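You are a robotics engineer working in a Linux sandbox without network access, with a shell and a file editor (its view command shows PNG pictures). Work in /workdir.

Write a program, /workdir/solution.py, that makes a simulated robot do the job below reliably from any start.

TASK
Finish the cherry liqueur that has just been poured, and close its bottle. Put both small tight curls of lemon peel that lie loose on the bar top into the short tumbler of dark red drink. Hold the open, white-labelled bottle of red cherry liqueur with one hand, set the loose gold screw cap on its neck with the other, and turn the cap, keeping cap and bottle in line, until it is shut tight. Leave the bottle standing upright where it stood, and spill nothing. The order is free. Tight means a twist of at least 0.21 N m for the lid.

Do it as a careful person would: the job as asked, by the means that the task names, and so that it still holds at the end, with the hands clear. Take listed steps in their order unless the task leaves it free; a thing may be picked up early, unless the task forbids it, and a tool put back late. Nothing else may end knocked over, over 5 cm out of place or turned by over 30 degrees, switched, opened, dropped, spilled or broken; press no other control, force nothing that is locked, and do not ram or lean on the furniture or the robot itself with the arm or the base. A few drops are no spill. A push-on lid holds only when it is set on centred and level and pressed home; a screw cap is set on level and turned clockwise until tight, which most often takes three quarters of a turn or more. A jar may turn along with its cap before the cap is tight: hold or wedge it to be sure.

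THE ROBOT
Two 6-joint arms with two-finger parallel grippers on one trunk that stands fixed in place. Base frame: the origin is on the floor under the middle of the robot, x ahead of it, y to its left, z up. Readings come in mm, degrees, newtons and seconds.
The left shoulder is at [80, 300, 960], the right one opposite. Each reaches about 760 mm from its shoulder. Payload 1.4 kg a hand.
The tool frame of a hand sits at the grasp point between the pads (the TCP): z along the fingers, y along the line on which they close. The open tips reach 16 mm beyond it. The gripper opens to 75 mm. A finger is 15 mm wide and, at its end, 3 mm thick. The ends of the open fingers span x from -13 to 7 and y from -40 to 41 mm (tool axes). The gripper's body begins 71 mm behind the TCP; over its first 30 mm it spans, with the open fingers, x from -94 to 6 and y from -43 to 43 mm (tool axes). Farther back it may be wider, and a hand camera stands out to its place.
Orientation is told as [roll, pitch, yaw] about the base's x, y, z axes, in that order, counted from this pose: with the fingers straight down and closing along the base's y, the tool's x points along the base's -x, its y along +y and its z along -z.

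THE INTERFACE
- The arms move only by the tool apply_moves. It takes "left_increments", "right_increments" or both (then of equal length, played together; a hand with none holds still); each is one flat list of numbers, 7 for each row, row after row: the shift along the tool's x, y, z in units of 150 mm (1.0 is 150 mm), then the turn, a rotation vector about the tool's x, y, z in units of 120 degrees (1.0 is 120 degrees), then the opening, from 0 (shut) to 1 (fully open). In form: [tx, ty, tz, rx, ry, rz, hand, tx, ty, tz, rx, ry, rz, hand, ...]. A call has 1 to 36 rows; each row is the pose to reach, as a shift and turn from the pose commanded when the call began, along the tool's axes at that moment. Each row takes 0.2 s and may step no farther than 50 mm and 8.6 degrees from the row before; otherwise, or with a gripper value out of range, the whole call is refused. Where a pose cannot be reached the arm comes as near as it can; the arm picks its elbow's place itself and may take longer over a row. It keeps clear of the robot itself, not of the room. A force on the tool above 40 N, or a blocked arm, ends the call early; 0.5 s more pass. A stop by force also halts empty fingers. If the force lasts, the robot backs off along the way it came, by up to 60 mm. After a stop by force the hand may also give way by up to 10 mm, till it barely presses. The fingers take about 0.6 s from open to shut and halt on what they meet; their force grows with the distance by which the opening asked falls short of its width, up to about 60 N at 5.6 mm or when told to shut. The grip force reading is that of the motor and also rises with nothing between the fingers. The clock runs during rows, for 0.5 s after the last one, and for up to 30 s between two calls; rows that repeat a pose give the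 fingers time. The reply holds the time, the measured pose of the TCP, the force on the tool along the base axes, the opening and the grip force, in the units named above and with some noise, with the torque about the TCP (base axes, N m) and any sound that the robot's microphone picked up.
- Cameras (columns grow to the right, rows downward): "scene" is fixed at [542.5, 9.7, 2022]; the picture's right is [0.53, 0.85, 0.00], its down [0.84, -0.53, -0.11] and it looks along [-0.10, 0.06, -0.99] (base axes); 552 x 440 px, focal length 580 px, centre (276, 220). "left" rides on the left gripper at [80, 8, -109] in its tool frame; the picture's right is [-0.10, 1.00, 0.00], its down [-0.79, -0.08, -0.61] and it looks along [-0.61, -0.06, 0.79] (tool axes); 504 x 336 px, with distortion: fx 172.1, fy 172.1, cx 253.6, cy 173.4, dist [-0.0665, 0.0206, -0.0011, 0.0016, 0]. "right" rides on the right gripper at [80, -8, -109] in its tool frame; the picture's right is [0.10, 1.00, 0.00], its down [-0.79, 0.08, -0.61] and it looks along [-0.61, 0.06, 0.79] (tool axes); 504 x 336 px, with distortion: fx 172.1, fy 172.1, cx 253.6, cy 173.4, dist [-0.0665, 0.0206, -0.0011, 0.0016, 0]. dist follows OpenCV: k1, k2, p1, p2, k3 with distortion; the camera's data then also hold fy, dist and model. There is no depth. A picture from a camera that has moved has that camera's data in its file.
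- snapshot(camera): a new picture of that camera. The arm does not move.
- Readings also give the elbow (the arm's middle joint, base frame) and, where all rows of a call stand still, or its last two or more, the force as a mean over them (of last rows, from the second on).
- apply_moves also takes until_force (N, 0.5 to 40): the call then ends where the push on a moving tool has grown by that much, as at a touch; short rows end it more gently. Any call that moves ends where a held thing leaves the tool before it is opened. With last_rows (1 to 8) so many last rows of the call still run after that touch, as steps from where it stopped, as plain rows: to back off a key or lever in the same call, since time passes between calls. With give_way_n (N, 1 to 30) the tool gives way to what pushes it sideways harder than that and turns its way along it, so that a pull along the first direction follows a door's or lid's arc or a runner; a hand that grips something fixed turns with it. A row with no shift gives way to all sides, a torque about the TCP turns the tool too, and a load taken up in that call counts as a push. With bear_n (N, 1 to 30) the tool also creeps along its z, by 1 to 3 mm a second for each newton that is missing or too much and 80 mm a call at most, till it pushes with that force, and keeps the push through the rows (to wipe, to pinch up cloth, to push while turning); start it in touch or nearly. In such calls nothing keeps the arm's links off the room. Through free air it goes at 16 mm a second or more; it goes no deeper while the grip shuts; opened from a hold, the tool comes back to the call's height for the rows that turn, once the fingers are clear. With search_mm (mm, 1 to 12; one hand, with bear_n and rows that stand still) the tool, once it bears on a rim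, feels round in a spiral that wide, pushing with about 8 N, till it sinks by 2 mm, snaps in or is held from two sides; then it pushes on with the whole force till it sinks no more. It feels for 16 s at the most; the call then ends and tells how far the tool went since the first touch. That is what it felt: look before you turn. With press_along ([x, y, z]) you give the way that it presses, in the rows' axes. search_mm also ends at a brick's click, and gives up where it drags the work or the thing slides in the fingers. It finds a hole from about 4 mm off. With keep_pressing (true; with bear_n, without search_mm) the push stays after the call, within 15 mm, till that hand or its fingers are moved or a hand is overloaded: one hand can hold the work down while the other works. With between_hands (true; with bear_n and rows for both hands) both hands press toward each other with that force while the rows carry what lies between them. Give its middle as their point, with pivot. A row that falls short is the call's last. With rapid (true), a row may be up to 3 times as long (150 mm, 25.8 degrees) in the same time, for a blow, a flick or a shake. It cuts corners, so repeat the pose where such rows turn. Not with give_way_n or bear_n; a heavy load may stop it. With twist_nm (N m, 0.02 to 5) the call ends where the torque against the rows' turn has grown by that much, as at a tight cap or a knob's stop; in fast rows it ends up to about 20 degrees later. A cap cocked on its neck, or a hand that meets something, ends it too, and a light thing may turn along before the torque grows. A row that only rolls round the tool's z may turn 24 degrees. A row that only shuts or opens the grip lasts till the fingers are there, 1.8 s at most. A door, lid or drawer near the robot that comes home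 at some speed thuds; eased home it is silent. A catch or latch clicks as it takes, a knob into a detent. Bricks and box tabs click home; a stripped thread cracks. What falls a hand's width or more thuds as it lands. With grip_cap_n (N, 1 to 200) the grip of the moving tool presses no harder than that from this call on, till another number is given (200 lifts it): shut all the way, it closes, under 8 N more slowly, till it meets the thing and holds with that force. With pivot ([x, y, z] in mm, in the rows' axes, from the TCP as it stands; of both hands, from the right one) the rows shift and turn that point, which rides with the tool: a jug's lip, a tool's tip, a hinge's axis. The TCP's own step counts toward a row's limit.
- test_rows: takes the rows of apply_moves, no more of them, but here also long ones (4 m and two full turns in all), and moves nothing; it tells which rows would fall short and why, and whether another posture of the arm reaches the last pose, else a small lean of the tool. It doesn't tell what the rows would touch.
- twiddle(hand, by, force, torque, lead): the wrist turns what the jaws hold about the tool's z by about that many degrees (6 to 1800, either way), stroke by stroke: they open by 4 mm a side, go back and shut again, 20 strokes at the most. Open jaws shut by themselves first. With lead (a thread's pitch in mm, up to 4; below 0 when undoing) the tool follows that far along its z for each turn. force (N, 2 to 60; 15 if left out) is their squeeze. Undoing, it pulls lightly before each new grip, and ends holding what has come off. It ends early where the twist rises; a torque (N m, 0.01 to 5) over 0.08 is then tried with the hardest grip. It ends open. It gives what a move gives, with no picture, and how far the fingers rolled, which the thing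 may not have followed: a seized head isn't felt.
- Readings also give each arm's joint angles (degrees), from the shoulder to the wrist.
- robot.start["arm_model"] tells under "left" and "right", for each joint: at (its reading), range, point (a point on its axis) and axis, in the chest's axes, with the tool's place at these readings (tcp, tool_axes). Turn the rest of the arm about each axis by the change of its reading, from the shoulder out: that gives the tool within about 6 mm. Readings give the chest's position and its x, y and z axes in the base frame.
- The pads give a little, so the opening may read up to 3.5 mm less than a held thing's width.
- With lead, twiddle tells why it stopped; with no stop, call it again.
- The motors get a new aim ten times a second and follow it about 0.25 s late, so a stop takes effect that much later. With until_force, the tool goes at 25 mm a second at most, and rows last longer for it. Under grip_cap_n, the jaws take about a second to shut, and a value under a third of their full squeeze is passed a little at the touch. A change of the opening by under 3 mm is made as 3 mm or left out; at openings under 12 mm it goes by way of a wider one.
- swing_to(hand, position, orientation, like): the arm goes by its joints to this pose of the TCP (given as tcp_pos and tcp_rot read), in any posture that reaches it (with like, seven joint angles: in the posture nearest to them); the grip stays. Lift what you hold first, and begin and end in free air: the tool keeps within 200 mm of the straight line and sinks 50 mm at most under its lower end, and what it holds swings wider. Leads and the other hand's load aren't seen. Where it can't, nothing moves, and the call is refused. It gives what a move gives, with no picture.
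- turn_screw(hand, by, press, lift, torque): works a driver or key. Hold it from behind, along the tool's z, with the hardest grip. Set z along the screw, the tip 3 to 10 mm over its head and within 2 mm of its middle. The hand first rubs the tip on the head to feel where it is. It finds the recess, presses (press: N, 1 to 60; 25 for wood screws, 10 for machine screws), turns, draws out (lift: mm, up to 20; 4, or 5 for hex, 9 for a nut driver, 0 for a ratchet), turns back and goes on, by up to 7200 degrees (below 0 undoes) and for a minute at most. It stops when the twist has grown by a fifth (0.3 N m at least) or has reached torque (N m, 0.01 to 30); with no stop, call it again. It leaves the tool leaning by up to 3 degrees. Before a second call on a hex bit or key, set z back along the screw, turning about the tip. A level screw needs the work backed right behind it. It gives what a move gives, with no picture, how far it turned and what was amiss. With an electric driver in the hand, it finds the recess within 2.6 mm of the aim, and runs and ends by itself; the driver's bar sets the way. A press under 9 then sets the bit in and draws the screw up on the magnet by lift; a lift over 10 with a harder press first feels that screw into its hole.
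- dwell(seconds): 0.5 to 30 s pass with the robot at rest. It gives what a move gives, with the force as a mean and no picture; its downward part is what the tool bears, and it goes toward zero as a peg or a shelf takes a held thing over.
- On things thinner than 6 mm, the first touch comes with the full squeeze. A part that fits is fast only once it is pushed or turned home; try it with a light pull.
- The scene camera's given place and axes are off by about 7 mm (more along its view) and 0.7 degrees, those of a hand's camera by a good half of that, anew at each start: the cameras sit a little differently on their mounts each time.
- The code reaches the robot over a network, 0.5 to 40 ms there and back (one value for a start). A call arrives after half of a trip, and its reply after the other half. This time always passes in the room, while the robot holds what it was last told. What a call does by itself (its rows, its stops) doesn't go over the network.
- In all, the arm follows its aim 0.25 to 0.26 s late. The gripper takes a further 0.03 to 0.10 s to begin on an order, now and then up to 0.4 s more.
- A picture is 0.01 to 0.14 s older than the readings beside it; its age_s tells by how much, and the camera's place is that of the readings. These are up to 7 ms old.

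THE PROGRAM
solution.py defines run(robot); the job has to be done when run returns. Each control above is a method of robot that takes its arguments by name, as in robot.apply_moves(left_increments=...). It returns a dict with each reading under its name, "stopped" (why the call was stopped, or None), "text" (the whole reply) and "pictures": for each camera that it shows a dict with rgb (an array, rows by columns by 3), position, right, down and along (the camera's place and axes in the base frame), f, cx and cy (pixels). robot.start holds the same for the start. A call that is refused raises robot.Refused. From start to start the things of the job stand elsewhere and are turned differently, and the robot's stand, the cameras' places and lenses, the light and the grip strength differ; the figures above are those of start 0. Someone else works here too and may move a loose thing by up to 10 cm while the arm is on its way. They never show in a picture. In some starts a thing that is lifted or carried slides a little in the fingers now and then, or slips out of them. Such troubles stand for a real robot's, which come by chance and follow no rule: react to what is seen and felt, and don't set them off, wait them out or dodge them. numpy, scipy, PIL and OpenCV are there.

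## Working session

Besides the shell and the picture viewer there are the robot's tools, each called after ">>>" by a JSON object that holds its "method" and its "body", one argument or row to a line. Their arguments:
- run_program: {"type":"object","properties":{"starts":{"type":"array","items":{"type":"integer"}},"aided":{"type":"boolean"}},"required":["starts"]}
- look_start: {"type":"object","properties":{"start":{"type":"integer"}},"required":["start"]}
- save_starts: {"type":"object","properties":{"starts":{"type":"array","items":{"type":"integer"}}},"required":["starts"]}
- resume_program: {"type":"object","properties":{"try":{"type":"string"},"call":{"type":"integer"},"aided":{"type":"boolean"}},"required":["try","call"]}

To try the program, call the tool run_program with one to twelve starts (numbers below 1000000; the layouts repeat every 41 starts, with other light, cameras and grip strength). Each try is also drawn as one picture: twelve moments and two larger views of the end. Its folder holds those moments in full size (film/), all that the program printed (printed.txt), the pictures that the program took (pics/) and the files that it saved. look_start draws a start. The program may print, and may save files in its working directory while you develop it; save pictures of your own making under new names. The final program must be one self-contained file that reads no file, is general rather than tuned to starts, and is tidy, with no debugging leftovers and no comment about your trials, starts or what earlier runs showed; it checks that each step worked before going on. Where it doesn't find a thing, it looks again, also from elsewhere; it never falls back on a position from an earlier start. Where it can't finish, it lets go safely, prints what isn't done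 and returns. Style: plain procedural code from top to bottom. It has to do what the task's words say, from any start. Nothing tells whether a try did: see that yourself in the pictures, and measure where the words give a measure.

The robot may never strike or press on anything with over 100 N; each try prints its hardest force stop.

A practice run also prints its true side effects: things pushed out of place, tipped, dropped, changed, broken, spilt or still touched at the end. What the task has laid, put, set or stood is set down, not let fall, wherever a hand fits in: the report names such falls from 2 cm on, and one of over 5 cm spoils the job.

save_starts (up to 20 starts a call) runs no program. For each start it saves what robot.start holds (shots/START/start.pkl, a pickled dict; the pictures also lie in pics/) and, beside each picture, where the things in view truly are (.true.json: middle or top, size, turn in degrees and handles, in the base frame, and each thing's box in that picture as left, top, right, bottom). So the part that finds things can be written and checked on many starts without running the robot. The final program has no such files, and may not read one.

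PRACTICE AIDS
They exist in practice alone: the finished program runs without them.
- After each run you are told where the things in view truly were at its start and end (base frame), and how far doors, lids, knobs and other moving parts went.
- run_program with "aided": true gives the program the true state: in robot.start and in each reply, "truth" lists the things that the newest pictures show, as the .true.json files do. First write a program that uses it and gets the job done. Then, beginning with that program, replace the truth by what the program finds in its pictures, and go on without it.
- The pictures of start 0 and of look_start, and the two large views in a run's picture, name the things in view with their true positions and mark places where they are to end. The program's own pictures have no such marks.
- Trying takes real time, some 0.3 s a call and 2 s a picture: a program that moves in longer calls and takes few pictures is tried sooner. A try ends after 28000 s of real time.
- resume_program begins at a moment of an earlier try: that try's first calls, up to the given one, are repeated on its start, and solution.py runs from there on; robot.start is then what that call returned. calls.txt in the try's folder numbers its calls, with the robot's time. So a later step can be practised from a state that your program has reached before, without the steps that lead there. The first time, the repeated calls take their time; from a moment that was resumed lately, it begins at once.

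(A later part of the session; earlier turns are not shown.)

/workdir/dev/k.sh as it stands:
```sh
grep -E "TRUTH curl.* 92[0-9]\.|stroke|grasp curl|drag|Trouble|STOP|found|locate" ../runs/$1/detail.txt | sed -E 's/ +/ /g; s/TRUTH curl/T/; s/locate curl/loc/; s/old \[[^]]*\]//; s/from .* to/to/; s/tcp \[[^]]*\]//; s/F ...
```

```bash
cd /workdir/dev; ls; cat mk.sh; wc -l p[0-9]_*.py; sh k.sh 072_start498 | head -80
```

```text
all.pkl
bar.pkl
c20.py
c21.py
c22.py
c24.py
c25.py
c26.py
c27.py
cal.pkl
calv.pkl
cam.py
capviews.pkl
curls.pkl
curlset.pkl
curltruth.pkl
curlviews.pkl
d.sh
data.py
dbg.py
e1.py
e10.py
e11.py
e12.py
e13.py
e14.py
e15.py
e16.py
e17.py
e18.py
e19.py
e2.py
e20.py
e21.py
e22.py
e23.py
e24.py
e25.py
e26.py
e27.py
e3.py
e4.py
e5.py
e6.py
e7.py
e8.py
e9.py
ed.py
ends.pkl
fake.py
fing.pkl
fshift.pkl
k.sh
kin.py
lib.py
lint.py
logs.py
looks.pkl
m.sh
mk.sh
mock.py
mont.py
mot.py
o1.txt
o2.txt
old
p1_base.py
p2_camera.py
p3_travel.py
p4_calib.py
p5_find.py
p6_plan.py
p7_look.py
p8_act.py
p9_cap.py
resid.pkl
states.pkl
t1.py
t10.py
t11.py
t12.py
t13.py
t14.py
t15.py
t16.py
t17.py
t18.py
t19.py
t2.py
t20.py
t21.py
t22.py
t23.py
t24.py
t25.py
t26.py
t27.py
t28.py
t29.py
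t3.py
t30.py
t31.py
t32.py
t33.py
t34.py
t35.py
t36.py
t37.py
t38.py
t39.py
t4.py
t40.py
t41.py
t42.py
t43.py
t44.py
t45.py
t46.py
t47.py
t48.py
t49.py
t5.py
t50.py
t51.py
t52.py
t53.py
t54.py
t55.py
t56.py
t57.py
t58.py
t59.py
t6.py
t60.py
t61.py
t62.py
t63.py
t64.py
t65.py
t66.py
t67.py
t68.py
t69.py
t7.py
t70.py
t71.py
t72.py
t73.py
t74.py
t75.py
t76.py
t77.py
t78.py
t79.py
t8.py
t80.py
t81.py
t82.py
t9.py
v050
v063
v068
ver.pkl
x.py
#!/bin/sh
cd /workdir/dev; cat p[0-9]_*.py > lib.py; cat lib.py "$@" > ../solution.py
  394 p1_base.py
   72 p2_camera.py
  117 p3_travel.py
  122 p4_calib.py
  267 p5_find.py
  258 p6_plan.py
  124 p7_look.py
  297 p8_act.py
  177 p9_cap.py
 1828 total
T [ 660. -199. 928. 117. 166.] T [603. 60. 928. -57. 166.] [36 58] found {'bottle': [1.0, -1.0], 'tumbler': [-4.0, -2.0], 'cap': [3.0, 1.0], 'curl 1': [1.0, -2.0], 'curl 2': [-3.0, -0.0]} capped False
err [-5.6 0.7]  axis 115.0 [44 80] grasp curl 2 right w 23.7   rel 28 pitch 40
[47 88] drag True [ 624.6 -195.2 920. ] 175.0
T [ 628. -192. 928. 175. 166.] err [-2.6 0.1]  axis 175.0 [55 109] grasp curl 2 right w 15.0   rel 87 pitch 40
err [-1.5 0.1]  axis 120.0 [78 166] stroke right skew -23 to [587.4 41.4] depth 111
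T [602. 50. 928. -47. 169.] err [ 0.1 -1.8]  axis 135.0 [89 194] stroke right skew -7 to [586.4 28.2] depth 110
T [598. 44. 928. -53. 176.] err [-2.3 0.3]  axis 130.0 [101 233] stroke right skew -12 to [581.3 25.8] depth 105
err [-1.9 -3.1]  axis 135.0 [114 275] stroke right skew -7 to [582.5 23.6] depth 106
T [598. 39. 928. -44. 178.] err [-1.4 -0.2]  axis 135.0 [125 309] stroke right skew -7 to [583. 21.5] depth 107
err [-0.4 1.5]  axis 140.0 err [ 0.8 -1.7]  axis 140.0 [138 340] grasp curl 1 right w 22.9   rel 30 pitch 45
[138 340] drag False None 140.0
[180 412] found {'bottle': [2.0, -1.0], 'tumbler': [-5.0, 0.0], 'cap': [3.0, 1.0]} capped False
```

```bash
cd /workdir/dev; cat p1_*.py p2_*.py
```

```text
"""Put two lemon curls into the tumbler and screw the cap onto the liqueur bottle.

Lengths are in mm, angles in degrees, places in the robot's base frame.
"""
import cv2
import numpy as np
from scipy.spatial.distance import cdist
from scipy.spatial.transform import Rotation

# The robot.
HANDS = ("left", "right")
CAMERAS = HANDS + ("scene",)
SIDE = {"left": 1.0, "right": -1.0}
OTHER = {"left": "right", "right": "left"}
JOINT_LOW = np.array([-140.0, -65, 22, -84, 10, -112])
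JOINT_HIGH = np.array([160.0, 112, 168, 84, 170, 112])
FINGERS_DOWN = np.diag([-1.0, 1.0, -1.0])
WRIST_TO_TCP = np.array([44.0, 0.0, 166.25])
FULL_OPENING = 75.0
CAMERA_PLACE = np.array([80.0, 8.0, -109.0])
CAMERA_TILT = 37.7
# Edges of the left gripper as its camera sees them: both ends, and the way from dark to light.
FINGER_EDGES = np.array([[[8.9, 37.5, -50], [8.9, 37.5, -5], [0, -1, 0]],
                         [[8.9, 56.7, -50], [8.9, 44.6, -22], [0, 1, 0]],
                         [[8.9, 40.4, -14], [8.9, 39.9, 8], [0, 1, 0]],
                         [[-36.7, 37.5, -30], [-10.2, 37.5, 10], [0, -1, 0]]])
BODY_EDGE = np.array([[[-0.5, -17, -71], [-0.5, 0, -71], [-0.7, 0, 0.7]]])
GRIPPER_EDGES = np.vstack([FINGER_EDGES, FINGER_EDGES * [1, -1, 1], BODY_EDGE, BODY_EDGE])
GRIPPER_MIDDLE = np.array([0.0, 0.0, -35.0])
DITHER = np.array([0.5, 1.1, -1.3, 1.2, 0.7, 0.7])
STIFFNESS = np.array([80, 80, 80, 11.4, 10.3, 10])    # of the joints, in N m per radian
# Likely size and mean of a hand camera's errors: its arm's six joint offsets, the TCP's
# error in the first posture, and the camera's shift and turn on its mount.
ERROR_SPREAD = np.array([0.4, 0.25, 0.3, 2.3, 1.5, 2.3, 1.6, 1.6, 1.6, 1.9, 2.1, 3.8, 0.32, 0.2, 0.2])
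ERROR_MEAN = np.array([0, 0, 0, 0, 0, 0, -1.0, 0, 0, 0, -0.5, 0.8, 0.5, 0, 0])

# The bar and the things on it. Profiles are (height over the bar, radius).
BAR_Z = 920.0
STRIP_DEPTH = 280.0
BOTTLE_PROFILE = np.array([[0, 36], [105, 36], [120, 34.5], [135, 30], [160, 20.5],
                           [182, 13.5], [195, 12.5], [253, 12.5]])
BOTTLE_HEIGHT = 253.0
BOTTLE_WEIGHT = 6.0    # N
TUMBLER_PROFILE = np.array([[0, 36.5], [92, 38.5]])
TUMBLER_HEIGHT = 92.0
DRINK_HEIGHT = 26.5
CAP_RADIUS = 16.0
CAP_HEIGHT = 22.0
CURL_RADIUS = 8.0
UP = np.array([0.0, 0.0, 1.0])

# Grips: the point of the tool where the thing sits, and how wide the fingers open for it.
PINCH_POINT = np.array([0.5, 0.0, 7.0])
FINGERTIP = np.array([0.0, 0.0, 16.0])
CAP_POINT = np.array([0.0, 0.0, 2.0])
NECK_POINT = np.array([0.0, 0.0, 4.0])
CURL_OPENING = 50.0
CAP_OPENING = 54.0
NECK_OPENING = 60.0
NECK_GRIP_HEIGHT = 190.0
DRAG_LIFT = 6.0
CARRY_LIFT = 14.0
CARRY_TILT = 2.5
# Heights of the cap's middle: over the neck, on its rim, and slipped over it.
HOVER_HEIGHT = 277.0
RIM_HEIGHT = 264.0
SEATED_HEIGHT = 249.0
CAP_PRESS = 1.5       # N
TIGHT_TWIST = 0.21    # N m
# How poorly a curl is held, by the angle from the fingers' closing line to its axis.
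CURL_GRIP_COST = np.array([[0, 65], [10, 38], [18, 23], [30, 19], [42, 21], [50, 28], [57, 36], [65, 50], [75, 14],
                           [85, 2], [95, 0], [105, 2], [115, 13], [125, 50], [140, 65], [150, 44], [158, 44],
                           [168, 65]])
# A picture scores over this for a glass that is there, and under it for one that is not.
GLASS_SCORE = {"bottle": 1.5, "tumbler": 1.2}
# For each thing the squeeze in N, and the least and greatest width of a good grip.
GRIPS = {"curl": (4, 10, 36), "cap": (30, 28, 35), "bottle": (200, 18, 34)}

# Poses for the survey (see front_pose), and how much they vary when it is repeated.
SURVEY = np.array([[-70, 190, 45, 50, 15], [0, 150, -15, 25, -30], [130, 290, 30, 38, 15],
                   [210, 250, -15, 45, -20], [200, 150, 15, 40, 0], [90, 150, 20, 70, 0]])
SURVEY_PLAY = np.array([50, 30, 12, 8, 10])

MOST_TRIES = 8
MOST_ROUNDS = 24
MOST_STROKES = 20
MOST_DRAGS = 4

arms = {}    # per hand: commanded joints, opening, calibration
world = {}   # the robot, its last reply, the bar's edge and the things found


# ---------------------------------------------------------------- kinematics

def turn(axis, angle):
    """Rotation matrices about axis 0, 1 or 2."""
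    angle = np.radians(angle)
    matrix = np.zeros(np.shape(angle) + (3, 3))
    i, j = (axis + 1) % 3, (axis + 2) % 3
    matrix[..., axis, axis] = 1
    matrix[..., i, i] = matrix[..., j, j] = np.cos(angle)
    matrix[..., j, i] = np.sin(angle)
    matrix[..., i, j] = -np.sin(angle)
    return matrix


def aim(yaw, pitch, roll=0.0):
    """Tool axes with the fingers raised by pitch from straight down, toward yaw."""
    return turn(2, yaw) @ turn(1, -np.asarray(pitch)) @ FINGERS_DOWN @ turn(2, roll)


def rotation_vector(matrix):
    return Rotation.from_matrix(matrix).as_rotvec(degrees=True)


def heading(vector):
    return np.degrees(np.arctan2(vector[..., 1], vector[..., 0]))


def direction(angle):
    return turn(2, angle)[..., 0]


def length(vector):
    return np.linalg.norm(vector, axis=-1)


def at_height(place, height):
    """The point over place at this height over the bar."""
    return np.asarray(place) * [1, 1, 0] + UP * (BAR_Z + np.asarray(height)[..., None])


def arm_base(hand):
    return np.array([60.0, 300.0 * SIDE[hand], 960.0]) + arms[hand]["shift"]


def bearing(hand, place):
    return heading(place - arm_base(hand))


def chain(hand, joints):
    """TCP, tool axes and centres of the links' bulk for joint angles (..., 6)."""
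    q = np.moveaxis(joints, -1, 0)
    swing = turn(2, -SIDE[hand] * q[0])
    shoulder = arm_base(hand) + 20 * swing[..., 0]
    elbow = shoulder + 264 * (swing @ turn(1, q[1]))[..., 2]
    forearm = swing @ turn(1, q[1] + q[2])
    crank = elbow - 60 * forearm[..., 0]
    knuckle = crank + 245 * forearm[..., 2]
    link = swing @ turn(1, q[1] + q[2] + q[3])
    wrist = knuckle + 74 * link[..., 2]
    axes = link @ turn(0, SIDE[hand] * (90 - q[4])) @ turn(2, -SIDE[hand] * q[5])
    bulk = [shoulder + (elbow - shoulder) * k for k in (0.55, 0.78, 1)]
    bulk += [crank + (knuckle - crank) * k for k in np.linspace(0, 1, 6)]
    bulk += [(knuckle + wrist) / 2, wrist, wrist - 55 * link[..., 0]]
    return wrist + axes @ WRIST_TO_TCP, axes, np.stack(bulk, -2)


def tool_pose(hand, joints):
    return chain(hand, joints)[:2]


def solve_joints(hand, place, axes):
    """Joint angles for tool poses; NaN where the arm is too short."""
    wrist = place - axes @ WRIST_TO_TCP - arm_base(hand)
    swing = heading(wrist)
    local = turn(2, -swing) @ axes
    bend = -np.degrees(np.arcsin(np.clip(local[..., 1, 2], -1, 1)))
    pitch = (np.degrees(np.arctan2(local[..., 0, 2], local[..., 2, 2])) + 60) % 360 - 60
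    roll = heading((turn(0, -bend) @ turn(1, -pitch) @ local)[..., 0])
    out = length(wrist[..., :2]) - 20 - 74 * np.sin(np.radians(pitch))
    high = wrist[..., 2] - 74 * np.cos(np.radians(pitch))
    forearm = np.hypot(245, 60)
    cosine = (out ** 2 + high ** 2 - 264 ** 2 - forearm ** 2) / (2 * 264 * forearm)
    fold = np.arccos(np.where(np.abs(cosine) <= 1, cosine, np.nan))
    shoulder = np.degrees(np.arctan2(out, high)
                          - np.arctan2(forearm * np.sin(fold), 264 + forearm * cosine))
    elbow = np.degrees(fold + np.arctan2(60, 245))
    side = SIDE[hand]
    return np.stack([-side * swing, shoulder, elbow, pitch - shoulder - elbow,
                     90 - side * bend, -side * roll], -1)


def in_range(hand, joints):
    read = joints - arms[hand]["offset"]
    return ((read >= JOINT_LOW) & (read <= JOINT_HIGH)).all(-1)


def flex(joints):
    """How far the joints give under the arm's own weight, unseen by the motors."""
    upper, fore, link = np.moveaxis(np.radians(np.cumsum(joints[..., 1:4], -1)), -1, 0)
    bend, none = np.radians(joints[..., 4]), np.zeros_like(link)
    return np.stack([none, 0.21 * np.sin(upper) + 0.05 * np.sin(fore), 0.21 * np.sin(fore),
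                     0.5 * np.sin(link), -0.28 * np.cos(bend) * np.cos(link), none], -1)


def motor_pose(hand, joints):
    """The tool's pose as the robot reckons it for these joint angles."""
    return tool_pose(hand, joints - flex(joints))


def sag(hand, joints, weight):
    """How far the joints give way under a weight at the TCP."""
    nudged = tool_pose(hand, joints[..., None, :] + 0.1 * np.eye(6))[0]
    levers = (nudged[..., 2] - tool_pose(hand, joints)[0][..., 2:]) / np.radians(0.1) / 1000
    return np.degrees(weight * levers / STIFFNESS)


def read_joints(hand):
    """The joints' angles but for their offsets, from the TCP reading, which is finer than their own."""
    reply = world["reply"]
    axes = Rotation.from_euler("xyz", reply[hand + "_tcp_rot"], degrees=True).as_matrix()
    joints = solve_joints(hand, reply[hand + "_tcp_pos"] + arms[hand]["shift"], axes @ FINGERS_DOWN)
    coarse = np.delete(reply[hand + "_joint angles"], 2)
    joints = joints if np.abs(joints - coarse).max() < 1 else coarse
    return joints + flex(joints)


def true_joints(hand):
    return read_joints(hand) + arms[hand]["offset"]


def true_pose(hand):
    return tool_pose(hand, true_joints(hand))


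def true_yaw(hand):
    return heading(true_pose(hand)[1][:, 2])


def aimed_joints(hand):
    return arms[hand]["command"] + arms[hand]["offset"]


# ----------------------------------------------------------------- clearance

def finger_points(opening):
    """Points on the outline of both fingers, in tool axes."""
    points = []
    for z, top in ((15, -4), (6, -10), (-4, -18), (-17, -29), (-30, -41), (-44, -59), (-58, -92)):
        thickness = 3 + (15 - z) * 0.27
        for side in (-1, 1):
            inner, outer = side * opening / 2, side * (opening / 2 + thickness)
            points += [[6, inner, z], [6, outer, z], [top, inner, z],
                       [(top + 6) / 2, (inner + outer) / 2, z]]
    return np.array(points)


def arm_spheres(hand, joints, opening):
    """Centres and radii of spheres that stand for the arm; the fingers come first."""
    place, axes, bulk = chain(hand, joints)
    fingers = finger_points(opening)
    body = [[x, y, z, 8] for x in (-86, -58, -30, -2) for y in (-35, -12, 12, 35) for z in (-72, -93)]
    body += [[-44, 0, z, 33] for z in (-110, -135)]
    body += [[x, 0, -114, 7] for x in (5, 25, 45, 62)] + [[83, 8 * SIDE[hand], -112, 19]]
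    body = np.array(body, float)
    local = np.vstack([fingers, body[:, :3]])
    centres = place[..., None, :] + local @ np.swapaxes(axes, -1, -2)
    radii = np.concatenate([np.zeros(len(fingers)), body[:, 3], np.full(bulk.shape[-2], 40.0)])
    return np.concatenate([centres, bulk], -2), radii


def corner_distance(a, b):
    """Signed distance to the quadrant a < 0, b < 0."""
    return np.hypot(np.maximum(a, 0), np.maximum(b, 0)) + np.minimum(np.maximum(a, b), 0)


def depth_on_bar(place):
    return place @ direction(world["bar_heading"]) - world["bar_edge"]


def thing_distance(name, place, points):
    radial = length(points[..., :2] - place[:2])
    height = points[..., 2] - BAR_Z
    if name == "bottle":
        return corner_distance(radial - np.interp(height, *BOTTLE_PROFILE.T), height - BOTTLE_HEIGHT - 4)
    if name == "tumbler":
        wall = np.abs(radial - np.interp(height, *TUMBLER_PROFILE.T)) - 1.5
        return np.minimum(corner_distance(wall, height - TUMBLER_HEIGHT),
                          corner_distance(radial - 35, height - DRINK_HEIGHT))
    return corner_distance(radial - CAP_RADIUS, height - CAP_HEIGHT)


def clearance(hand, joints, opening, ignore=(), things=None, partner=None):
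    """Least distance of the arm from the room, the things, the other arm and its own first axis.

    ignore names things to leave out; "bar" in it lets the fingers alone touch the bar.
    partner gives the other arm's joints in place of its present ones.
    """
    points, radii = arm_spheres(hand, joints, opening)
    depth, height = depth_on_bar(points), points[..., 2] - BAR_Z
    gap = corner_distance(-depth, height)
    if "bar" in ignore:
        gap[..., radii == 0] = np.inf
    gap = np.minimum(gap, corner_distance(world["free_depth"] - depth, height - 310))
    gap = np.minimum(gap, corner_distance(points[..., 0] - 205, height + 10))
    gap = np.minimum(gap, length(points[..., :2]) - 70)
    for name, place in (world["things"] if things is None else things).items():
        if name not in ignore:
            gap = np.minimum(gap, thing_distance(name, place, points))
    wrist_out = ((points[..., -2, :] - arm_base(hand)) * direction(-SIDE[hand] * joints[..., 0])).sum(-1)
    gap = np.minimum((gap - radii).min(-1), wrist_out - 45)
    other = OTHER[hand]
    if other not in ignore:
        theirs, their_radii = arm_spheres(other, aimed_joints(other) if partner is None else partner,
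                                          arms[other]["opening"])
        square = (points ** 2).sum(-1)[..., None] + (theirs ** 2).sum(-1) - 2 * points @ theirs.T
        apart = (np.sqrt(np.maximum(square, 0)) - their_radii).min(-1) - radii
        gap = np.minimum(gap, apart.min(-1) - 10)
    return gap


# -------------------------------------------------------------------- motion

def spaced(hand, path, step):
    """The joint path after its first point, cut into rows of at most step."""
    rows = []
    for start, end in zip(path[:-1], path[1:]):
        places, axes = tool_pose(hand, np.linspace(start, end, 9))
        turned = length(rotation_vector(np.swapaxes(axes[:-1], 1, 2) @ axes[1:])).max()
        count = 8 * max(length(np.diff(places, axis=0)).max() / step, turned / 7.5)
        rows += list(np.linspace(start, end, int(count) + 2)[1:])
    return np.array(rows)


def follow(hand, path, step=40.0, **options):
    """Move through true joint angles. Returns the reason if the move was stopped."""
    arm = arms[hand]
    if not np.isfinite(path).all():
        return "out of reach"
    rows = spaced(hand, np.vstack([arm["command"], np.asarray(path) - arm["offset"]]), step)
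    for first in range(0, len(rows), 36):
        part = rows[first:first + 36]
        origin, frame = motor_pose(hand, arm["command"])
        places, axes = motor_pose(hand, part)
        increments = np.column_stack([(places - origin) @ frame / 150,
                                      rotation_vector(frame.T @ axes) / 120,
                                      np.full(len(part), arm["asked"] / FULL_OPENING)])
        world["reply"] = world["robot"].apply_moves(
            **{hand + "_increments": increments.ravel().tolist()}, **options)
        arm["command"] = part[-1]
        if world["reply"]["stopped"] or "out of reach" in world["reply"]["text"]:
            arm["command"] = read_joints(hand)
            return world["reply"]["stopped"] or "out of reach"
    return None


def rocking(sizes):
    """Swings to and fro that keep the joints from sticking, one row for each size."""
    return (sizes * (-1) ** np.arange(len(sizes)))[:, None] * DITHER


def shake(hand, joints):
    """Rock the joints about their aim, less and less, so that friction lets them settle there."""
    return follow(hand, joints + rocking(np.append(np.linspace(1.3, 0.3, 14), 0)))


def settle(hand, joints, tolerance=1.5):
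    """Bring the arm truly to joints, making up for its friction and sag."""
    goal, target = tool_pose(hand, joints)[0], joints
    for _ in range(3):
        stopped = shake(hand, target)
        if stopped or length(true_pose(hand)[0] - goal) < tolerance:
            return stopped
        target = target + np.clip(0.6 * (joints - true_joints(hand)), -1, 1)
    return None


def straight(hand, place):
    """Joint path that takes the TCP to place on a straight line, as far as the arm reaches."""
    origin, axes = tool_pose(hand, aimed_joints(hand))
    path = solve_joints(hand, np.linspace(origin, place, 2 + int(length(place - origin) / 25))[1:], axes)
    return path[np.logical_and.accumulate(in_range(hand, path))]


def set_grip(hand, opening, force=None):
    """Open or shut the fingers and return the width that they reach."""
    arms[hand]["asked"] = opening
    follow(hand, [aimed_joints(hand)], **({} if force is None else {"grip_cap_n": force}))
    arms[hand]["opening"] = world["reply"][hand + "_gripper_width"]
    return arms[hand]["opening"]


def begin(robot):
    world.update(robot=robot, reply=robot.start, things={}, curl_axes={}, last_goal=None,
                 errors={camera: ERROR_MEAN * (camera in HANDS) for camera in CAMERAS},
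                 calibrated=False, surveys=0, free_depth=0.0, deepest=STRIP_DEPTH + 25,
                 strokes=0, drags=0, curls_added=0, afloat=False, capped=False, tight=False, home=None, bottle_turn=0.0)
    for hand in HANDS:
        arms[hand] = {"offset": np.zeros(6), "shift": np.zeros(3),
                      "asked": FULL_OPENING, "opening": FULL_OPENING,
                      "load": None, "source": None, "way_out": None, "setbacks": []}
        arms[hand]["command"] = arms[hand]["first_joints"] = read_joints(hand)
        arms[hand]["first_place"] = true_pose(hand)[0]


# ------------------------------------------------------------------- cameras

def project(view, points):
    """Pixel columns and rows of points; NaN for those behind the camera or far off its axis."""
    local = (points - view["place"]) @ view["axes"].T
    ahead = np.where(local[..., 2] > 0.4 * length(local), local[..., 2], np.nan)
    x, y = local[..., 0] / ahead, local[..., 1] / ahead
    k1, k2, p1, p2, k3 = view["distortion"]
    square = x * x + y * y
    scale = 1 + square * (k1 + square * (k2 + square * k3))
    bent = np.stack([x * scale + 2 * p1 * x * y + p2 * (square + 2 * x * x),
                     y * scale + 2 * p2 * x * y + p1 * (square + 2 * y * y)], -1)
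    return bent * np.diag(view["lens"])[:2] + view["lens"][:2, 2]


def camera_rays(view, pixels):
    """Unit rays through pixels, in the camera's axes."""
    flat = cv2.undistortPointsIter(np.asarray(pixels, float).reshape(-1, 1, 2), view["lens"],
                                   view["distortion"], None, None, (3, 20, 1e-9)).reshape(-1, 2)
    rays = np.column_stack([flat, np.ones(len(flat))])
    return rays / length(rays)[:, None]


def sample(image, pixels):
    """The image's values at pixels; NaN outside it."""
    flat = np.nan_to_num(pixels.reshape(-1, 2), nan=-9.0).astype(np.float32)
    padded = np.pad(flat, ((0, -len(flat) % 1024), (0, 0))).reshape(-1, 1024, 2)
    values = cv2.remap(image, padded, None, cv2.INTER_LINEAR, borderValue=(np.nan,) * 4)
    return values.reshape(-1, *image.shape[2:])[:len(flat)].reshape(*pixels.shape[:-1], *image.shape[2:])


def values_at(view, image, points):
    return sample(image, project(view, points))


def balanced(rgb):
    """The picture without its colour cast; most of the room is grey."""
    tint = np.median(((rgb + 2) / (rgb[..., 1:2] + 2)).reshape(-1, 3), axis=0)
    return np.minimum(rgb * (tint.max() / tint), 255) * (tint[1] / tint.max())


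def make_view(camera, picture):
    rough = np.array([picture["right"], picture["down"], picture["along"]], float)
    lens = np.array([[picture["f"], 0, picture["cx"] - 0.5],
                     [0, picture.get("fy", picture["f"]), picture["cy"] - 0.5], [0, 0, 1]])
    view = {"camera": camera, "rgb": balanced(np.asarray(picture["rgb"], np.float32)), "lens": lens,
            "distortion": np.array(picture.get("dist", np.zeros(5)), float),
            "place": np.array(picture["position"], float),
            "axes": Rotation.from_matrix(rough).as_matrix()}
    view["shade"] = np.log(view["rgb"].mean(-1) + 12)
    return view


def find_mat(views, angles, distances, gaps):
    """Heading and distance of the bar's front edge, told by the pale mat behind the dark strip."""
    scores = np.zeros((len(angles), len(distances)))
    for row, angle in enumerate(angles):
        normal = direction(angle)
        line = (BAR_Z * UP + (distances + STRIP_DEPTH)[:, None, None] * normal
                + np.arange(-900.0, 900, 15)[:, None] * direction(angle + 90))
        steps = [values_at(view, view["darkness"], line - gap * normal)
                 - values_at(view, view["darkness"], line + gap * normal) for view in views for gap in gaps]
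        scores[row] = np.nansum(np.clip(steps, -1, 1), axis=(0, 2))
    row, column = np.unravel_index(scores.argmax(), scores.shape)
    return angles[row], distances[column]


def find_bar(view):
    angle, distance = find_mat([view], np.arange(-70, 70, 2.0), np.arange(170, 720, 10.0), (20, 60))
    return find_mat([view], angle + np.arange(-3, 3, 0.25), distance + np.arange(-25, 25, 1.0), (3, 6))
```

```bash
cd /workdir/dev; sh mk.sh; python3 lint.py; cp ../solution.py /workdir/dev/solution_073.py; cat p6_*.py p7_*.py
```

```text
unused function run
undefined set()
long [] lines 1828


# --------------------------------------------------------------- grip planning

NO_PLAN = {"cost": np.inf}


def cheapest(plans):
    return min(plans, key=lambda plan: plan["cost"], default=NO_PLAN)


def strain(joints):
    """By how many degrees the elbow is too straight and the wrist too bent for fine work."""
    return np.maximum(42 - joints[..., 2], 0) + np.maximum(np.abs(joints[..., 4] - 90) - 60, 0)


def plan_approach(hand, places, point, poses, costs, opening, least, ample, distance=60.0, **options):
    """The best straight approach that brings a point of the tool to one of places.

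    poses holds the candidates' yaw, pitch, roll and the slope that the hand comes down on.
    """
    yaw, pitch, roll, slope = np.broadcast_arrays(*poses)
    axes = aim(yaw, pitch, roll)
    back = (turn(2, yaw) @ turn(1, slope))[..., 0] * -distance
    steps = np.linspace(1, 0, 4)[:, None] * back[:, None]
    paths = solve_joints(hand, (places - axes @ point)[:, None] + steps, axes[:, None])
    best, cost = choose(hand, paths, costs + 0.3 * strain(paths).max(-1), opening, least, ample, **options)
    if best is None:
        return NO_PLAN
    return {"cost": cost, "hand": hand, "path": paths[best], "opening": opening,
            "yaw": yaw[best], "pitch": pitch[best], "roll": roll[best]}


def plan_pinch(hand, name, place, pitches=range(5, 81, 5), rolls=(0,), axis=None, ignore=(), **options):
    """A fingertip grip on a curl or the cap at place; axis is the heading of a curl's axis."""
    swing, pitch, roll, slope = grid(range(-90, 91, 6), pitches, rolls, (90, 45))
    yaw = bearing(hand, place) + swing
    closing = aim(yaw, pitch, roll)[..., 1]
    tilt = np.degrees(np.arcsin(np.abs(closing[:, 2])))
    costs = 0.06 * np.abs(swing) + 0.15 * np.abs(pitch - 25) + 0.05 * np.abs(roll) + tilt + 3 * (slope < 90)
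    if axis is not None:
        costs += np.interp((axis - heading(closing)) % 180, *CURL_GRIP_COST.T)
    height, opening = (CAP_HEIGHT / 2, CAP_OPENING) if name == "cap" else (CURL_RADIUS, CURL_OPENING)
    level = tilt < 10
    return plan_approach(hand, at_height(place, height), PINCH_POINT,
                         (yaw[level], pitch[level], roll[level], slope[level]), costs[level],
                         opening, 2, 16, ignore=("bar", name, *ignore), **options)


def plan_curl_pinch(hand, name, place, **options):
    return plan_pinch(hand, name, place, rolls=(0, -10, 10, -20, 20, -50, 50, -90, 90),
                      axis=world["curl_axes"][name], **options)


def plan_drag(pinch, place, axis):
    """How to draw a pinched curl along the bar and turn it, so that it can then be taken across its axis."""
    hand = pinch["hand"]
    distance, way, twist, pitch = grid((0, 30, 60, 90, 130, 170, 210), range(-120, 121, 15), range(-75, 76, 15),
                                       (25, 35, 45))
    spots = place - distance[:, None] * direction(bearing(hand, place) + way)
    share = np.linspace(0, 1, 9)
    axes = aim(pinch["yaw"] + twist[:, None] * share, pinch["pitch"], pinch["roll"])
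    lines = at_height(place + share[:, None] * (spots - place)[:, None], CURL_RADIUS + DRAG_LIFT)
    drags = solve_joints(hand, lines - axes @ PINCH_POINT, axes)
    swing = (axis + twist - bearing(hand, spots) + 90) % 180 - 90
    axes = aim(bearing(hand, spots) + swing, pitch)
    across = solve_joints(hand, at_height(spots, CURL_RADIUS) - axes @ PINCH_POINT, axes)
    across[depth_on_bar(spots) < min(80, depth_on_bar(place))] = np.nan
    costs = 0.06 * distance + 0.06 * np.abs(twist) + 0.1 * np.abs(swing) + 0.2 * pitch + strain(across)
    best, cost = choose(hand, np.concatenate([drags, across[:, None]], 1), costs, CURL_OPENING, 2, 16, ignore=("bar",))
    if best is None:
        return NO_PLAN
    return {"cost": cost, "path": drags[best], "spot": spots[best], "axis": axis + twist[best]}


def plan_side_grip(hand, place, pitch, **options):
    """A grip on the standing cap from the side, as needed to turn it on the neck."""
    swing, slope = grid(range(-70, 71, 10), (45, 75, 20))
    return plan_approach(hand, at_height(place, CAP_HEIGHT / 2), CAP_POINT,
                         (bearing(hand, place) + swing, pitch, 0, slope),
                         0.06 * np.abs(swing) + 0.05 * np.abs(slope - 45), CAP_OPENING, 6, 16,
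                         ignore=("bar", "cap"), **options)


def plan_rake(hand, name):
    """How to lay the shut fingers over a curl, their tip well beyond it, where it has room to roll back."""
    place = world["things"][name]
    swing, pitch, roll, height = grid(range(-60, 61, 10), range(54, 67, 3), (-90, -75, 75, 90), range(2, 14))
    yaw, beyond = bearing(hand, place) + swing, (2 * CURL_RADIUS + 1 - height) * np.tan(np.radians(pitch))
    skew = (world["curl_axes"][name] - yaw) % 180 - 90
    costs = 0.2 * np.abs(swing) + 0.2 * np.abs(skew) - 0.1 * np.abs(roll) - 1.5 * beyond
    ends = place - 35 * direction(yaw)
    costs[(depth_on_bar(ends) < 45) | (room_at(name, ends) < min(30, room_at(name, place)))] = np.inf
    return plan_approach(hand, at_height(place + beyond[:, None] * direction(yaw), height), FINGERTIP,
                         (yaw, pitch, roll, 55), costs, 0, 3, 6, distance=68.0, ignore=("bar", name, OTHER[hand]))


def plan_release(hand, opening, **options):
    """The lowest pose in the tumbler's mouth at which the fingers can let go of a curl."""
    tumbler = world["things"]["tumbler"]
    swing, pitch, height, ahead, slope = grid(range(-60, 61, 15), range(5, 96, 10), range(50, 121, 7),
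                                              (-10, 0, 10), (90, 45))
    yaw = bearing(hand, tumbler) + swing
    places = at_height(tumbler + ahead[:, None] * direction(yaw), height)
    costs = 0.3 * (height - 50) + 0.05 * np.abs(swing) + 0.3 * np.abs(ahead) + 2 * (slope < 90)
    return plan_approach(hand, places, PINCH_POINT, (yaw, pitch, 0, slope), costs, opening, 7, 11, **options)


def free_spots(name, depths, radius):
    """Places on the strip with room for the named thing."""
    normal = direction(world["bar_heading"])
    depth, across = grid(depths, np.arange(-450, 451, 40))
    spots = BAR_Z * UP + (world["bar_edge"] + depth)[:, None] * normal + across[:, None] * np.cross(UP, normal)
    return spots[room_at(name, spots) > radius]


def room_at(name, spots):
    """Distance from spots to the nearest other thing."""
    gaps = [length((spots - place)[..., :2]) - (40 if other in ("bottle", "tumbler") else CAP_RADIUS)
            for other, place in world["things"].items() if other != name]
    return np.min(gaps, axis=0)


def plan_relay(name, depths, plan_next, things=None):
    """How to move a small thing to a spot where plan_next(spot) finds a grip on it."""
    place = world["things"][name]
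    grips = [plan_pinch(hand, name, place, [pitch], things=things) for hand in HANDS for pitch in (15, 25, 35, 45)]
    if name != "cap":
        grips += [plan_curl_pinch(hand, name, place) for hand in HANDS]
    spots = free_spots(name, depths, 45)
    spots = sorted(((plan_next(spot)["cost"] + 0.02 * length(spot - place), spot) for spot in spots),
                   key=lambda pair: pair[0])
    best = NO_PLAN
    for cost, spot in spots:
        for grip in grips:
            if cost + grip["cost"] < best["cost"]:
                pitches = [grip["pitch"]] if name == "cap" else range(5, 81, 5)
                end = plan_pinch(grip["hand"], name, spot, pitches, things=things)
                best = cheapest([best, {**grip, "cost": cost + grip["cost"] + end["cost"], "spot": spot}])
    return best


def plan_neck_grip(hand, place, yaws, costs, **options):
    yaw, pitch = grid(yaws, (100, 108, 92))
    things = {**world["things"], "bottle": place}
    return plan_approach(hand, at_height(place, NECK_GRIP_HEIGHT), NECK_POINT, (yaw, pitch, 0, 0),
                         np.repeat(costs, 3) + 0.2 * np.abs(pitch - 100), NECK_OPENING, 6, 12,
                         distance=70.0, things=things, **options)


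def carry_way(start, end, bulge, share):
    """Places at each share of the way from start to end, which bows out sideways by bulge."""
    aside = bulge * direction(heading(end - start) + 90)
    return start + share[:, None] * (end - start) + np.sin(np.pi * share)[:, None] * aside


def carry_line(hand, places, yaws, pitch, lift):
    """Joints for the gripped neck with the bottle over each of places."""
    axes = aim(yaws, pitch)
    return solve_joints(hand, at_height(places, NECK_GRIP_HEIGHT + lift) - axes @ NECK_POINT, axes)


def plan_carry(hand, spot, twist):
    """How to move the bottle to spot, turning it by about twist."""
    place, share = world["things"]["bottle"], np.linspace(0, 1, 20)
    ways = {bulge: carry_way(place, spot, bulge, share) for bulge in (0, 25, -25, 50, -50, 80, -80)}
    ways = {bulge: way for bulge, way in ways.items()
            if room_at("bottle", way).min() > min(55, room_at("bottle", way[[0, -1]]).min() - 1)
            and depth_on_bar(way).min() > min(45, depth_on_bar(way[[0, -1]]).min() - 1)
            and depth_on_bar(way).max() < max(STRIP_DEPTH - 40, depth_on_bar(way[[0, -1]]).max() + 1)}
    best = NO_PLAN
    for swing in (0, -15, 15, -30, 30, -45, 45) if ways else ():
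        yaw = bearing(hand, place) + swing
        grip = plan_neck_grip(hand, place, [yaw], [0.1 * abs(swing)])
        if grip["cost"] >= best["cost"]:
            continue
        changes = np.arange(-60.0, 61, 10)
        end = plan_neck_grip(hand, spot, yaw + twist + changes, 0.25 * np.abs(changes))
        if grip["cost"] + end["cost"] < best["cost"]:
            yaws = yaw + share * (end["yaw"] - yaw)
            lines = [carry_line(hand, way, yaws, grip["pitch"], 20) for way in ways.values()]
            index, cost = choose(hand, np.array(lines), 0.15 * np.abs(list(ways)), 25, 10, 20, ignore=("bottle",))
            if index is not None:
                best = cheapest([best, {**grip, "cost": grip["cost"] + end["cost"] + cost,
                                        "end_yaw": end["yaw"], "bulge": list(ways)[index]}])
    return best


def turning_poses(hand, place, yaws, pitch, height):
    """Joints that hold the cap's middle at this height over place."""
    axes = aim(yaws, pitch)
    return solve_joints(hand, at_height(place, height) - axes @ CAP_POINT, axes)


def plan_strokes(hand, place, pitch, partner):
    """The widest run of yaws, from high to low, through which the hand can turn the cap on the neck."""
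    yaws = bearing(hand, place) + np.arange(90.0, -91, -5)
    poses = turning_poses(hand, place, yaws, pitch, SEATED_HEIGHT)
    hovers = turning_poses(hand, place, yaws, pitch, HOVER_HEIGHT)
    good = in_range(hand, poses) & in_range(hand, hovers) & (np.abs(poses[:, 4] - 90) < 70)
    things = {**world["things"], "bottle": place}
    good[good] = clearance(hand, poses[good], CAP_OPENING, things=things, partner=partner) >= 3
    runs = np.split(yaws, np.flatnonzero(np.diff(good)) + 1)[int(not good[0])::2]
    return max(runs, key=len, default=yaws[:0])


def plan_station(turner, place):
    """How the other hand holds the bottle at place while the turner screws the cap on."""
    holder = OTHER[turner]
    away = np.arange(-30.0, 61, 10)
    hold = plan_neck_grip(holder, place, bearing(holder, place) - SIDE[holder] * away,
                          0.15 * np.abs(away - 40), ignore=(turner,))
    if hold is NO_PLAN:
        return NO_PLAN
    plans = []
    for pitch in (72, 80):
        yaws = plan_strokes(turner, place, pitch, hold["path"][-1])
        if len(yaws) >= 7:
            cost = hold["cost"] + 500 / min(5 * len(yaws), 90) + 0.2 * (80 - pitch)
            plans.append({"cost": cost, "turner": turner, "hold": hold, "pitch": pitch, "place": place,
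                          "yaws": yaws[:19]})
    return cheapest(plans)


def plan_cap_fetch(station):
    """The turner's side grip on the cap, or else the move that brings the cap within such a grip."""
    things = {**world["things"], "bottle": station["place"]}

    def side_grip(place):
        holder = station["hold"]["hand"]
        if SIDE[holder] * (bearing(holder, place) - bearing(holder, station["place"])) > 0:
            return NO_PLAN
        return plan_side_grip(station["turner"], place, station["pitch"], things=things,
                              partner=station["hold"]["path"][-1])

    direct = side_grip(world["things"]["cap"]) if "cap" in world["things"] else {"cost": 0}
    return direct if direct is not NO_PLAN else plan_relay("cap", (55,), side_grip, things)


def plan_capping():
    """Where to cap the bottle and with which hands; it is moved only if that helps much."""
    place = world["things"]["bottle"]
    stations = []
    for spot in [place, *free_spots("bottle", (50, 85, 120, 160), 60)]:
        effort = 0 if spot is place else 25 + 0.03 * length(spot - place)
        stations += [{**station, "cost": station["cost"] + effort}
                     for station in (plan_station(turner, spot) for turner in HANDS) if station is not NO_PLAN]
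    best = NO_PLAN
    for station in sorted(stations, key=lambda plan: plan["cost"]):
        if station["cost"] + 8 >= best["cost"]:
            break
        carry = {"cost": 0}
        if station["place"] is not place:
            carry = cheapest([plan_carry(hand, station["place"], 0) for hand in HANDS])
        if station["cost"] + 0.3 * carry["cost"] < best["cost"]:
            cost = station["cost"] + 0.3 * carry["cost"] + 0.5 * plan_cap_fetch(station)["cost"]
            best = cheapest([best, {**station, "cost": cost}])
    return best


# -------------------------------------------------------------------- looking

def require(condition, trouble):
    if not condition:
        raise RuntimeError(trouble)


def take_view(camera):
    """A new picture, with the camera's place corrected as far as it is known."""
    view = make_view(camera, world["robot"].snapshot(camera=camera)["pictures"][camera])
    view["arms"] = {hand: read_joints(hand) for hand in HANDS}
    view["openings"] = {hand: arms[hand]["opening"] for hand in HANDS}
    view["mount"] = view["place"], view["axes"]
    if camera in HANDS:
        tool, frame = motor_pose(camera, view["arms"][camera])
        view["mount"] = (view["place"] + arms[camera]["shift"] - tool) @ frame, view["axes"] @ frame
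    view["place"], view["axes"] = camera_pose(view, world["errors"][camera])
    prepare(view)
    return view


def survey():
    """Pictures of the bar from both hands in varied poses, and from the scene camera."""
    world["free_depth"] = 0.0
    random = np.random.default_rng(world["surveys"])
    wishes = SURVEY + min(world["surveys"], 1) * SURVEY_PLAY * random.uniform(-1, 1, SURVEY.shape)
    world["surveys"] += 1
    views = []
    for hand in HANDS:
        for wish in wishes:
            goal = front_pose(hand, *wish)
            if goal is not None and travel(hand, goal):
                views.append(take_view(hand))
        park(hand)
    return views + [take_view("scene")]


def learn_cameras(views):
    for hand in HANDS:
        own = [view for view in views if view["camera"] == hand]
        require(len(own) >= 3, f"the {hand} hand has no room to look round")
        arms[hand]["gripper"] = find_gripper(hand, own)
    calibrate(views, np.zeros((0, 3)), (8, 6, 4, 3, 2))
    marks = [place for place, owners in yellow_things(views, 13) if len(owners) >= 4]
    calibrate(views, np.reshape(marks, (-1, 3)), (8, 5, 3, 2, 2))
    world["bar_edge"] = find_mat(views, [world["bar_heading"]],
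                                 world["bar_edge"] + np.arange(-60.0, 61), (3, 6))[1]
    world["calibrated"] = True


def find_things(views):
    """Note where the bottle, the tumbler and the loose cap and curls are."""
    things, places = world["things"], strip_places()
    for name in ("bottle", "tumbler"):
        place = find_glass(name, views, places)
        require(glass_evidence(name, views, place) > 0, f"the {name} is not in sight")
        things[name] = place
        places = places[length(places - things[name]) > 62]
    loose = [(at_height(place, 0), [views[index] for index in owners])
             for place, owners in yellow_things(views) if len(owners) >= 4]
    things = {name: things[name] for name in ("bottle", "tumbler")}
    for index, (place, showing) in enumerate(sorted(loose, key=lambda pair: -cap_likeness(*pair))):
        if index == 0 and cap_likeness(place, showing) > 0.58:
            things["cap"] = place
        else:
            things[f"curl {index}"] = place
            world["curl_axes"][f"curl {index}"] = fit_curl(showing, place)[0]
    world["things"] = things
    world["afloat"] = peel_afloat(views, things["tumbler"])
    world["capped"] = "cap" not in things and cap_on_neck(views, things["bottle"])
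    world["deepest"] = max(world["deepest"], *(depth_on_bar(place) + 30 for place in things.values()))
    world["free_depth"] = world["deepest"]


def confirm(name, watcher):
    """Make sure that the bottle or tumbler has not been moved; if no camera shows it, the watcher seeks a view."""
    evidence = glass_evidence(name, [take_view(camera) for camera in CAMERAS], world["things"][name])
    if abs(evidence) < 0.3:
        for wish in SURVEY:
            goal = front_pose(watcher, *wish)
            if abs(evidence) < 0.3 and goal is not None and travel(watcher, goal):
                evidence += glass_evidence(name, [take_view(watcher)], world["things"][name])
        require(park(watcher), f"the {watcher} hand did not get out of the way")
    require(evidence >= 0, f"the {name} is no longer where it was")


def has_view(hand, joints, name):
    """Whether the hand's camera looks down on a small thing past the fingers, the bottle and the tumbler."""
    place, axes = tool_pose(hand, joints)
    camera, target = CAMERA_PLACE * [1, SIDE[hand], 1], at_height(world["things"][name], 10)
    sight = np.linspace(target, place + axes @ camera, 20)
    gaps = [thing_distance(glass, world["things"][glass], sight) for glass in ("bottle", "tumbler")]
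    rays = (sight[0] - sight[-1]) / length(sight[0] - sight[-1])[..., None]
    fingers = finger_points(arms[hand]["opening"]) - camera
    nearest = np.einsum("...i,...ij,kj->...k", rays, axes, fingers / length(fingers)[:, None]).max(-1)
    return (np.min(gaps, axis=(0, 1)) > 12) & (nearest < np.cos(np.radians(8))) & (rays[..., 2] < -0.24)


def plan_look(hand, name, yaw):
    """Joints from which the hand's camera sees a small thing from close by, about along yaw; None if there are none."""
    swing, distance, slope, below = grid(range(-60, 61, 15), (150, 180, 220, 260), (45, 35, 25), (18, 28, 8))
    cameras = at_height(world["things"][name], 10) - distance[:, None] * (turn(2, yaw + swing) @ turn(1, slope))[..., 0]
    axes = aim(yaw + swing, 90 - CAMERA_TILT - slope + below)
    poses = solve_joints(hand, cameras - axes @ (CAMERA_PLACE * [1, SIDE[hand], 1]), axes)
    poses[~has_view(hand, poses, name)] = np.nan
    costs = 0.15 * np.abs(swing) + 0.1 * distance + 0.4 * (45 - slope) + 0.25 * np.abs(below - 18) + 2 * strain(poses)
    best, _ = choose(hand, poses[:, None], costs, arms[hand]["opening"], 15, 30)
    return None if best is None else poses[best]


def locate(name, view):
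    """Note where the view shows a curl or the cap. Returns how far it has shifted and turned."""
    noted, turned = world["things"][name], 0.0
    if name == "cap":
        place = fit_cap(view, noted)
    else:
        axis, place = fit_curl([view], noted)
        turned = abs((axis - world["curl_axes"][name] + 90) % 180 - 90)
        world["curl_axes"][name] = axis
    require(length(place - noted) < 40, f"the {name} is no longer where it was")
    world["things"][name] = place
    return place - noted, turned
```

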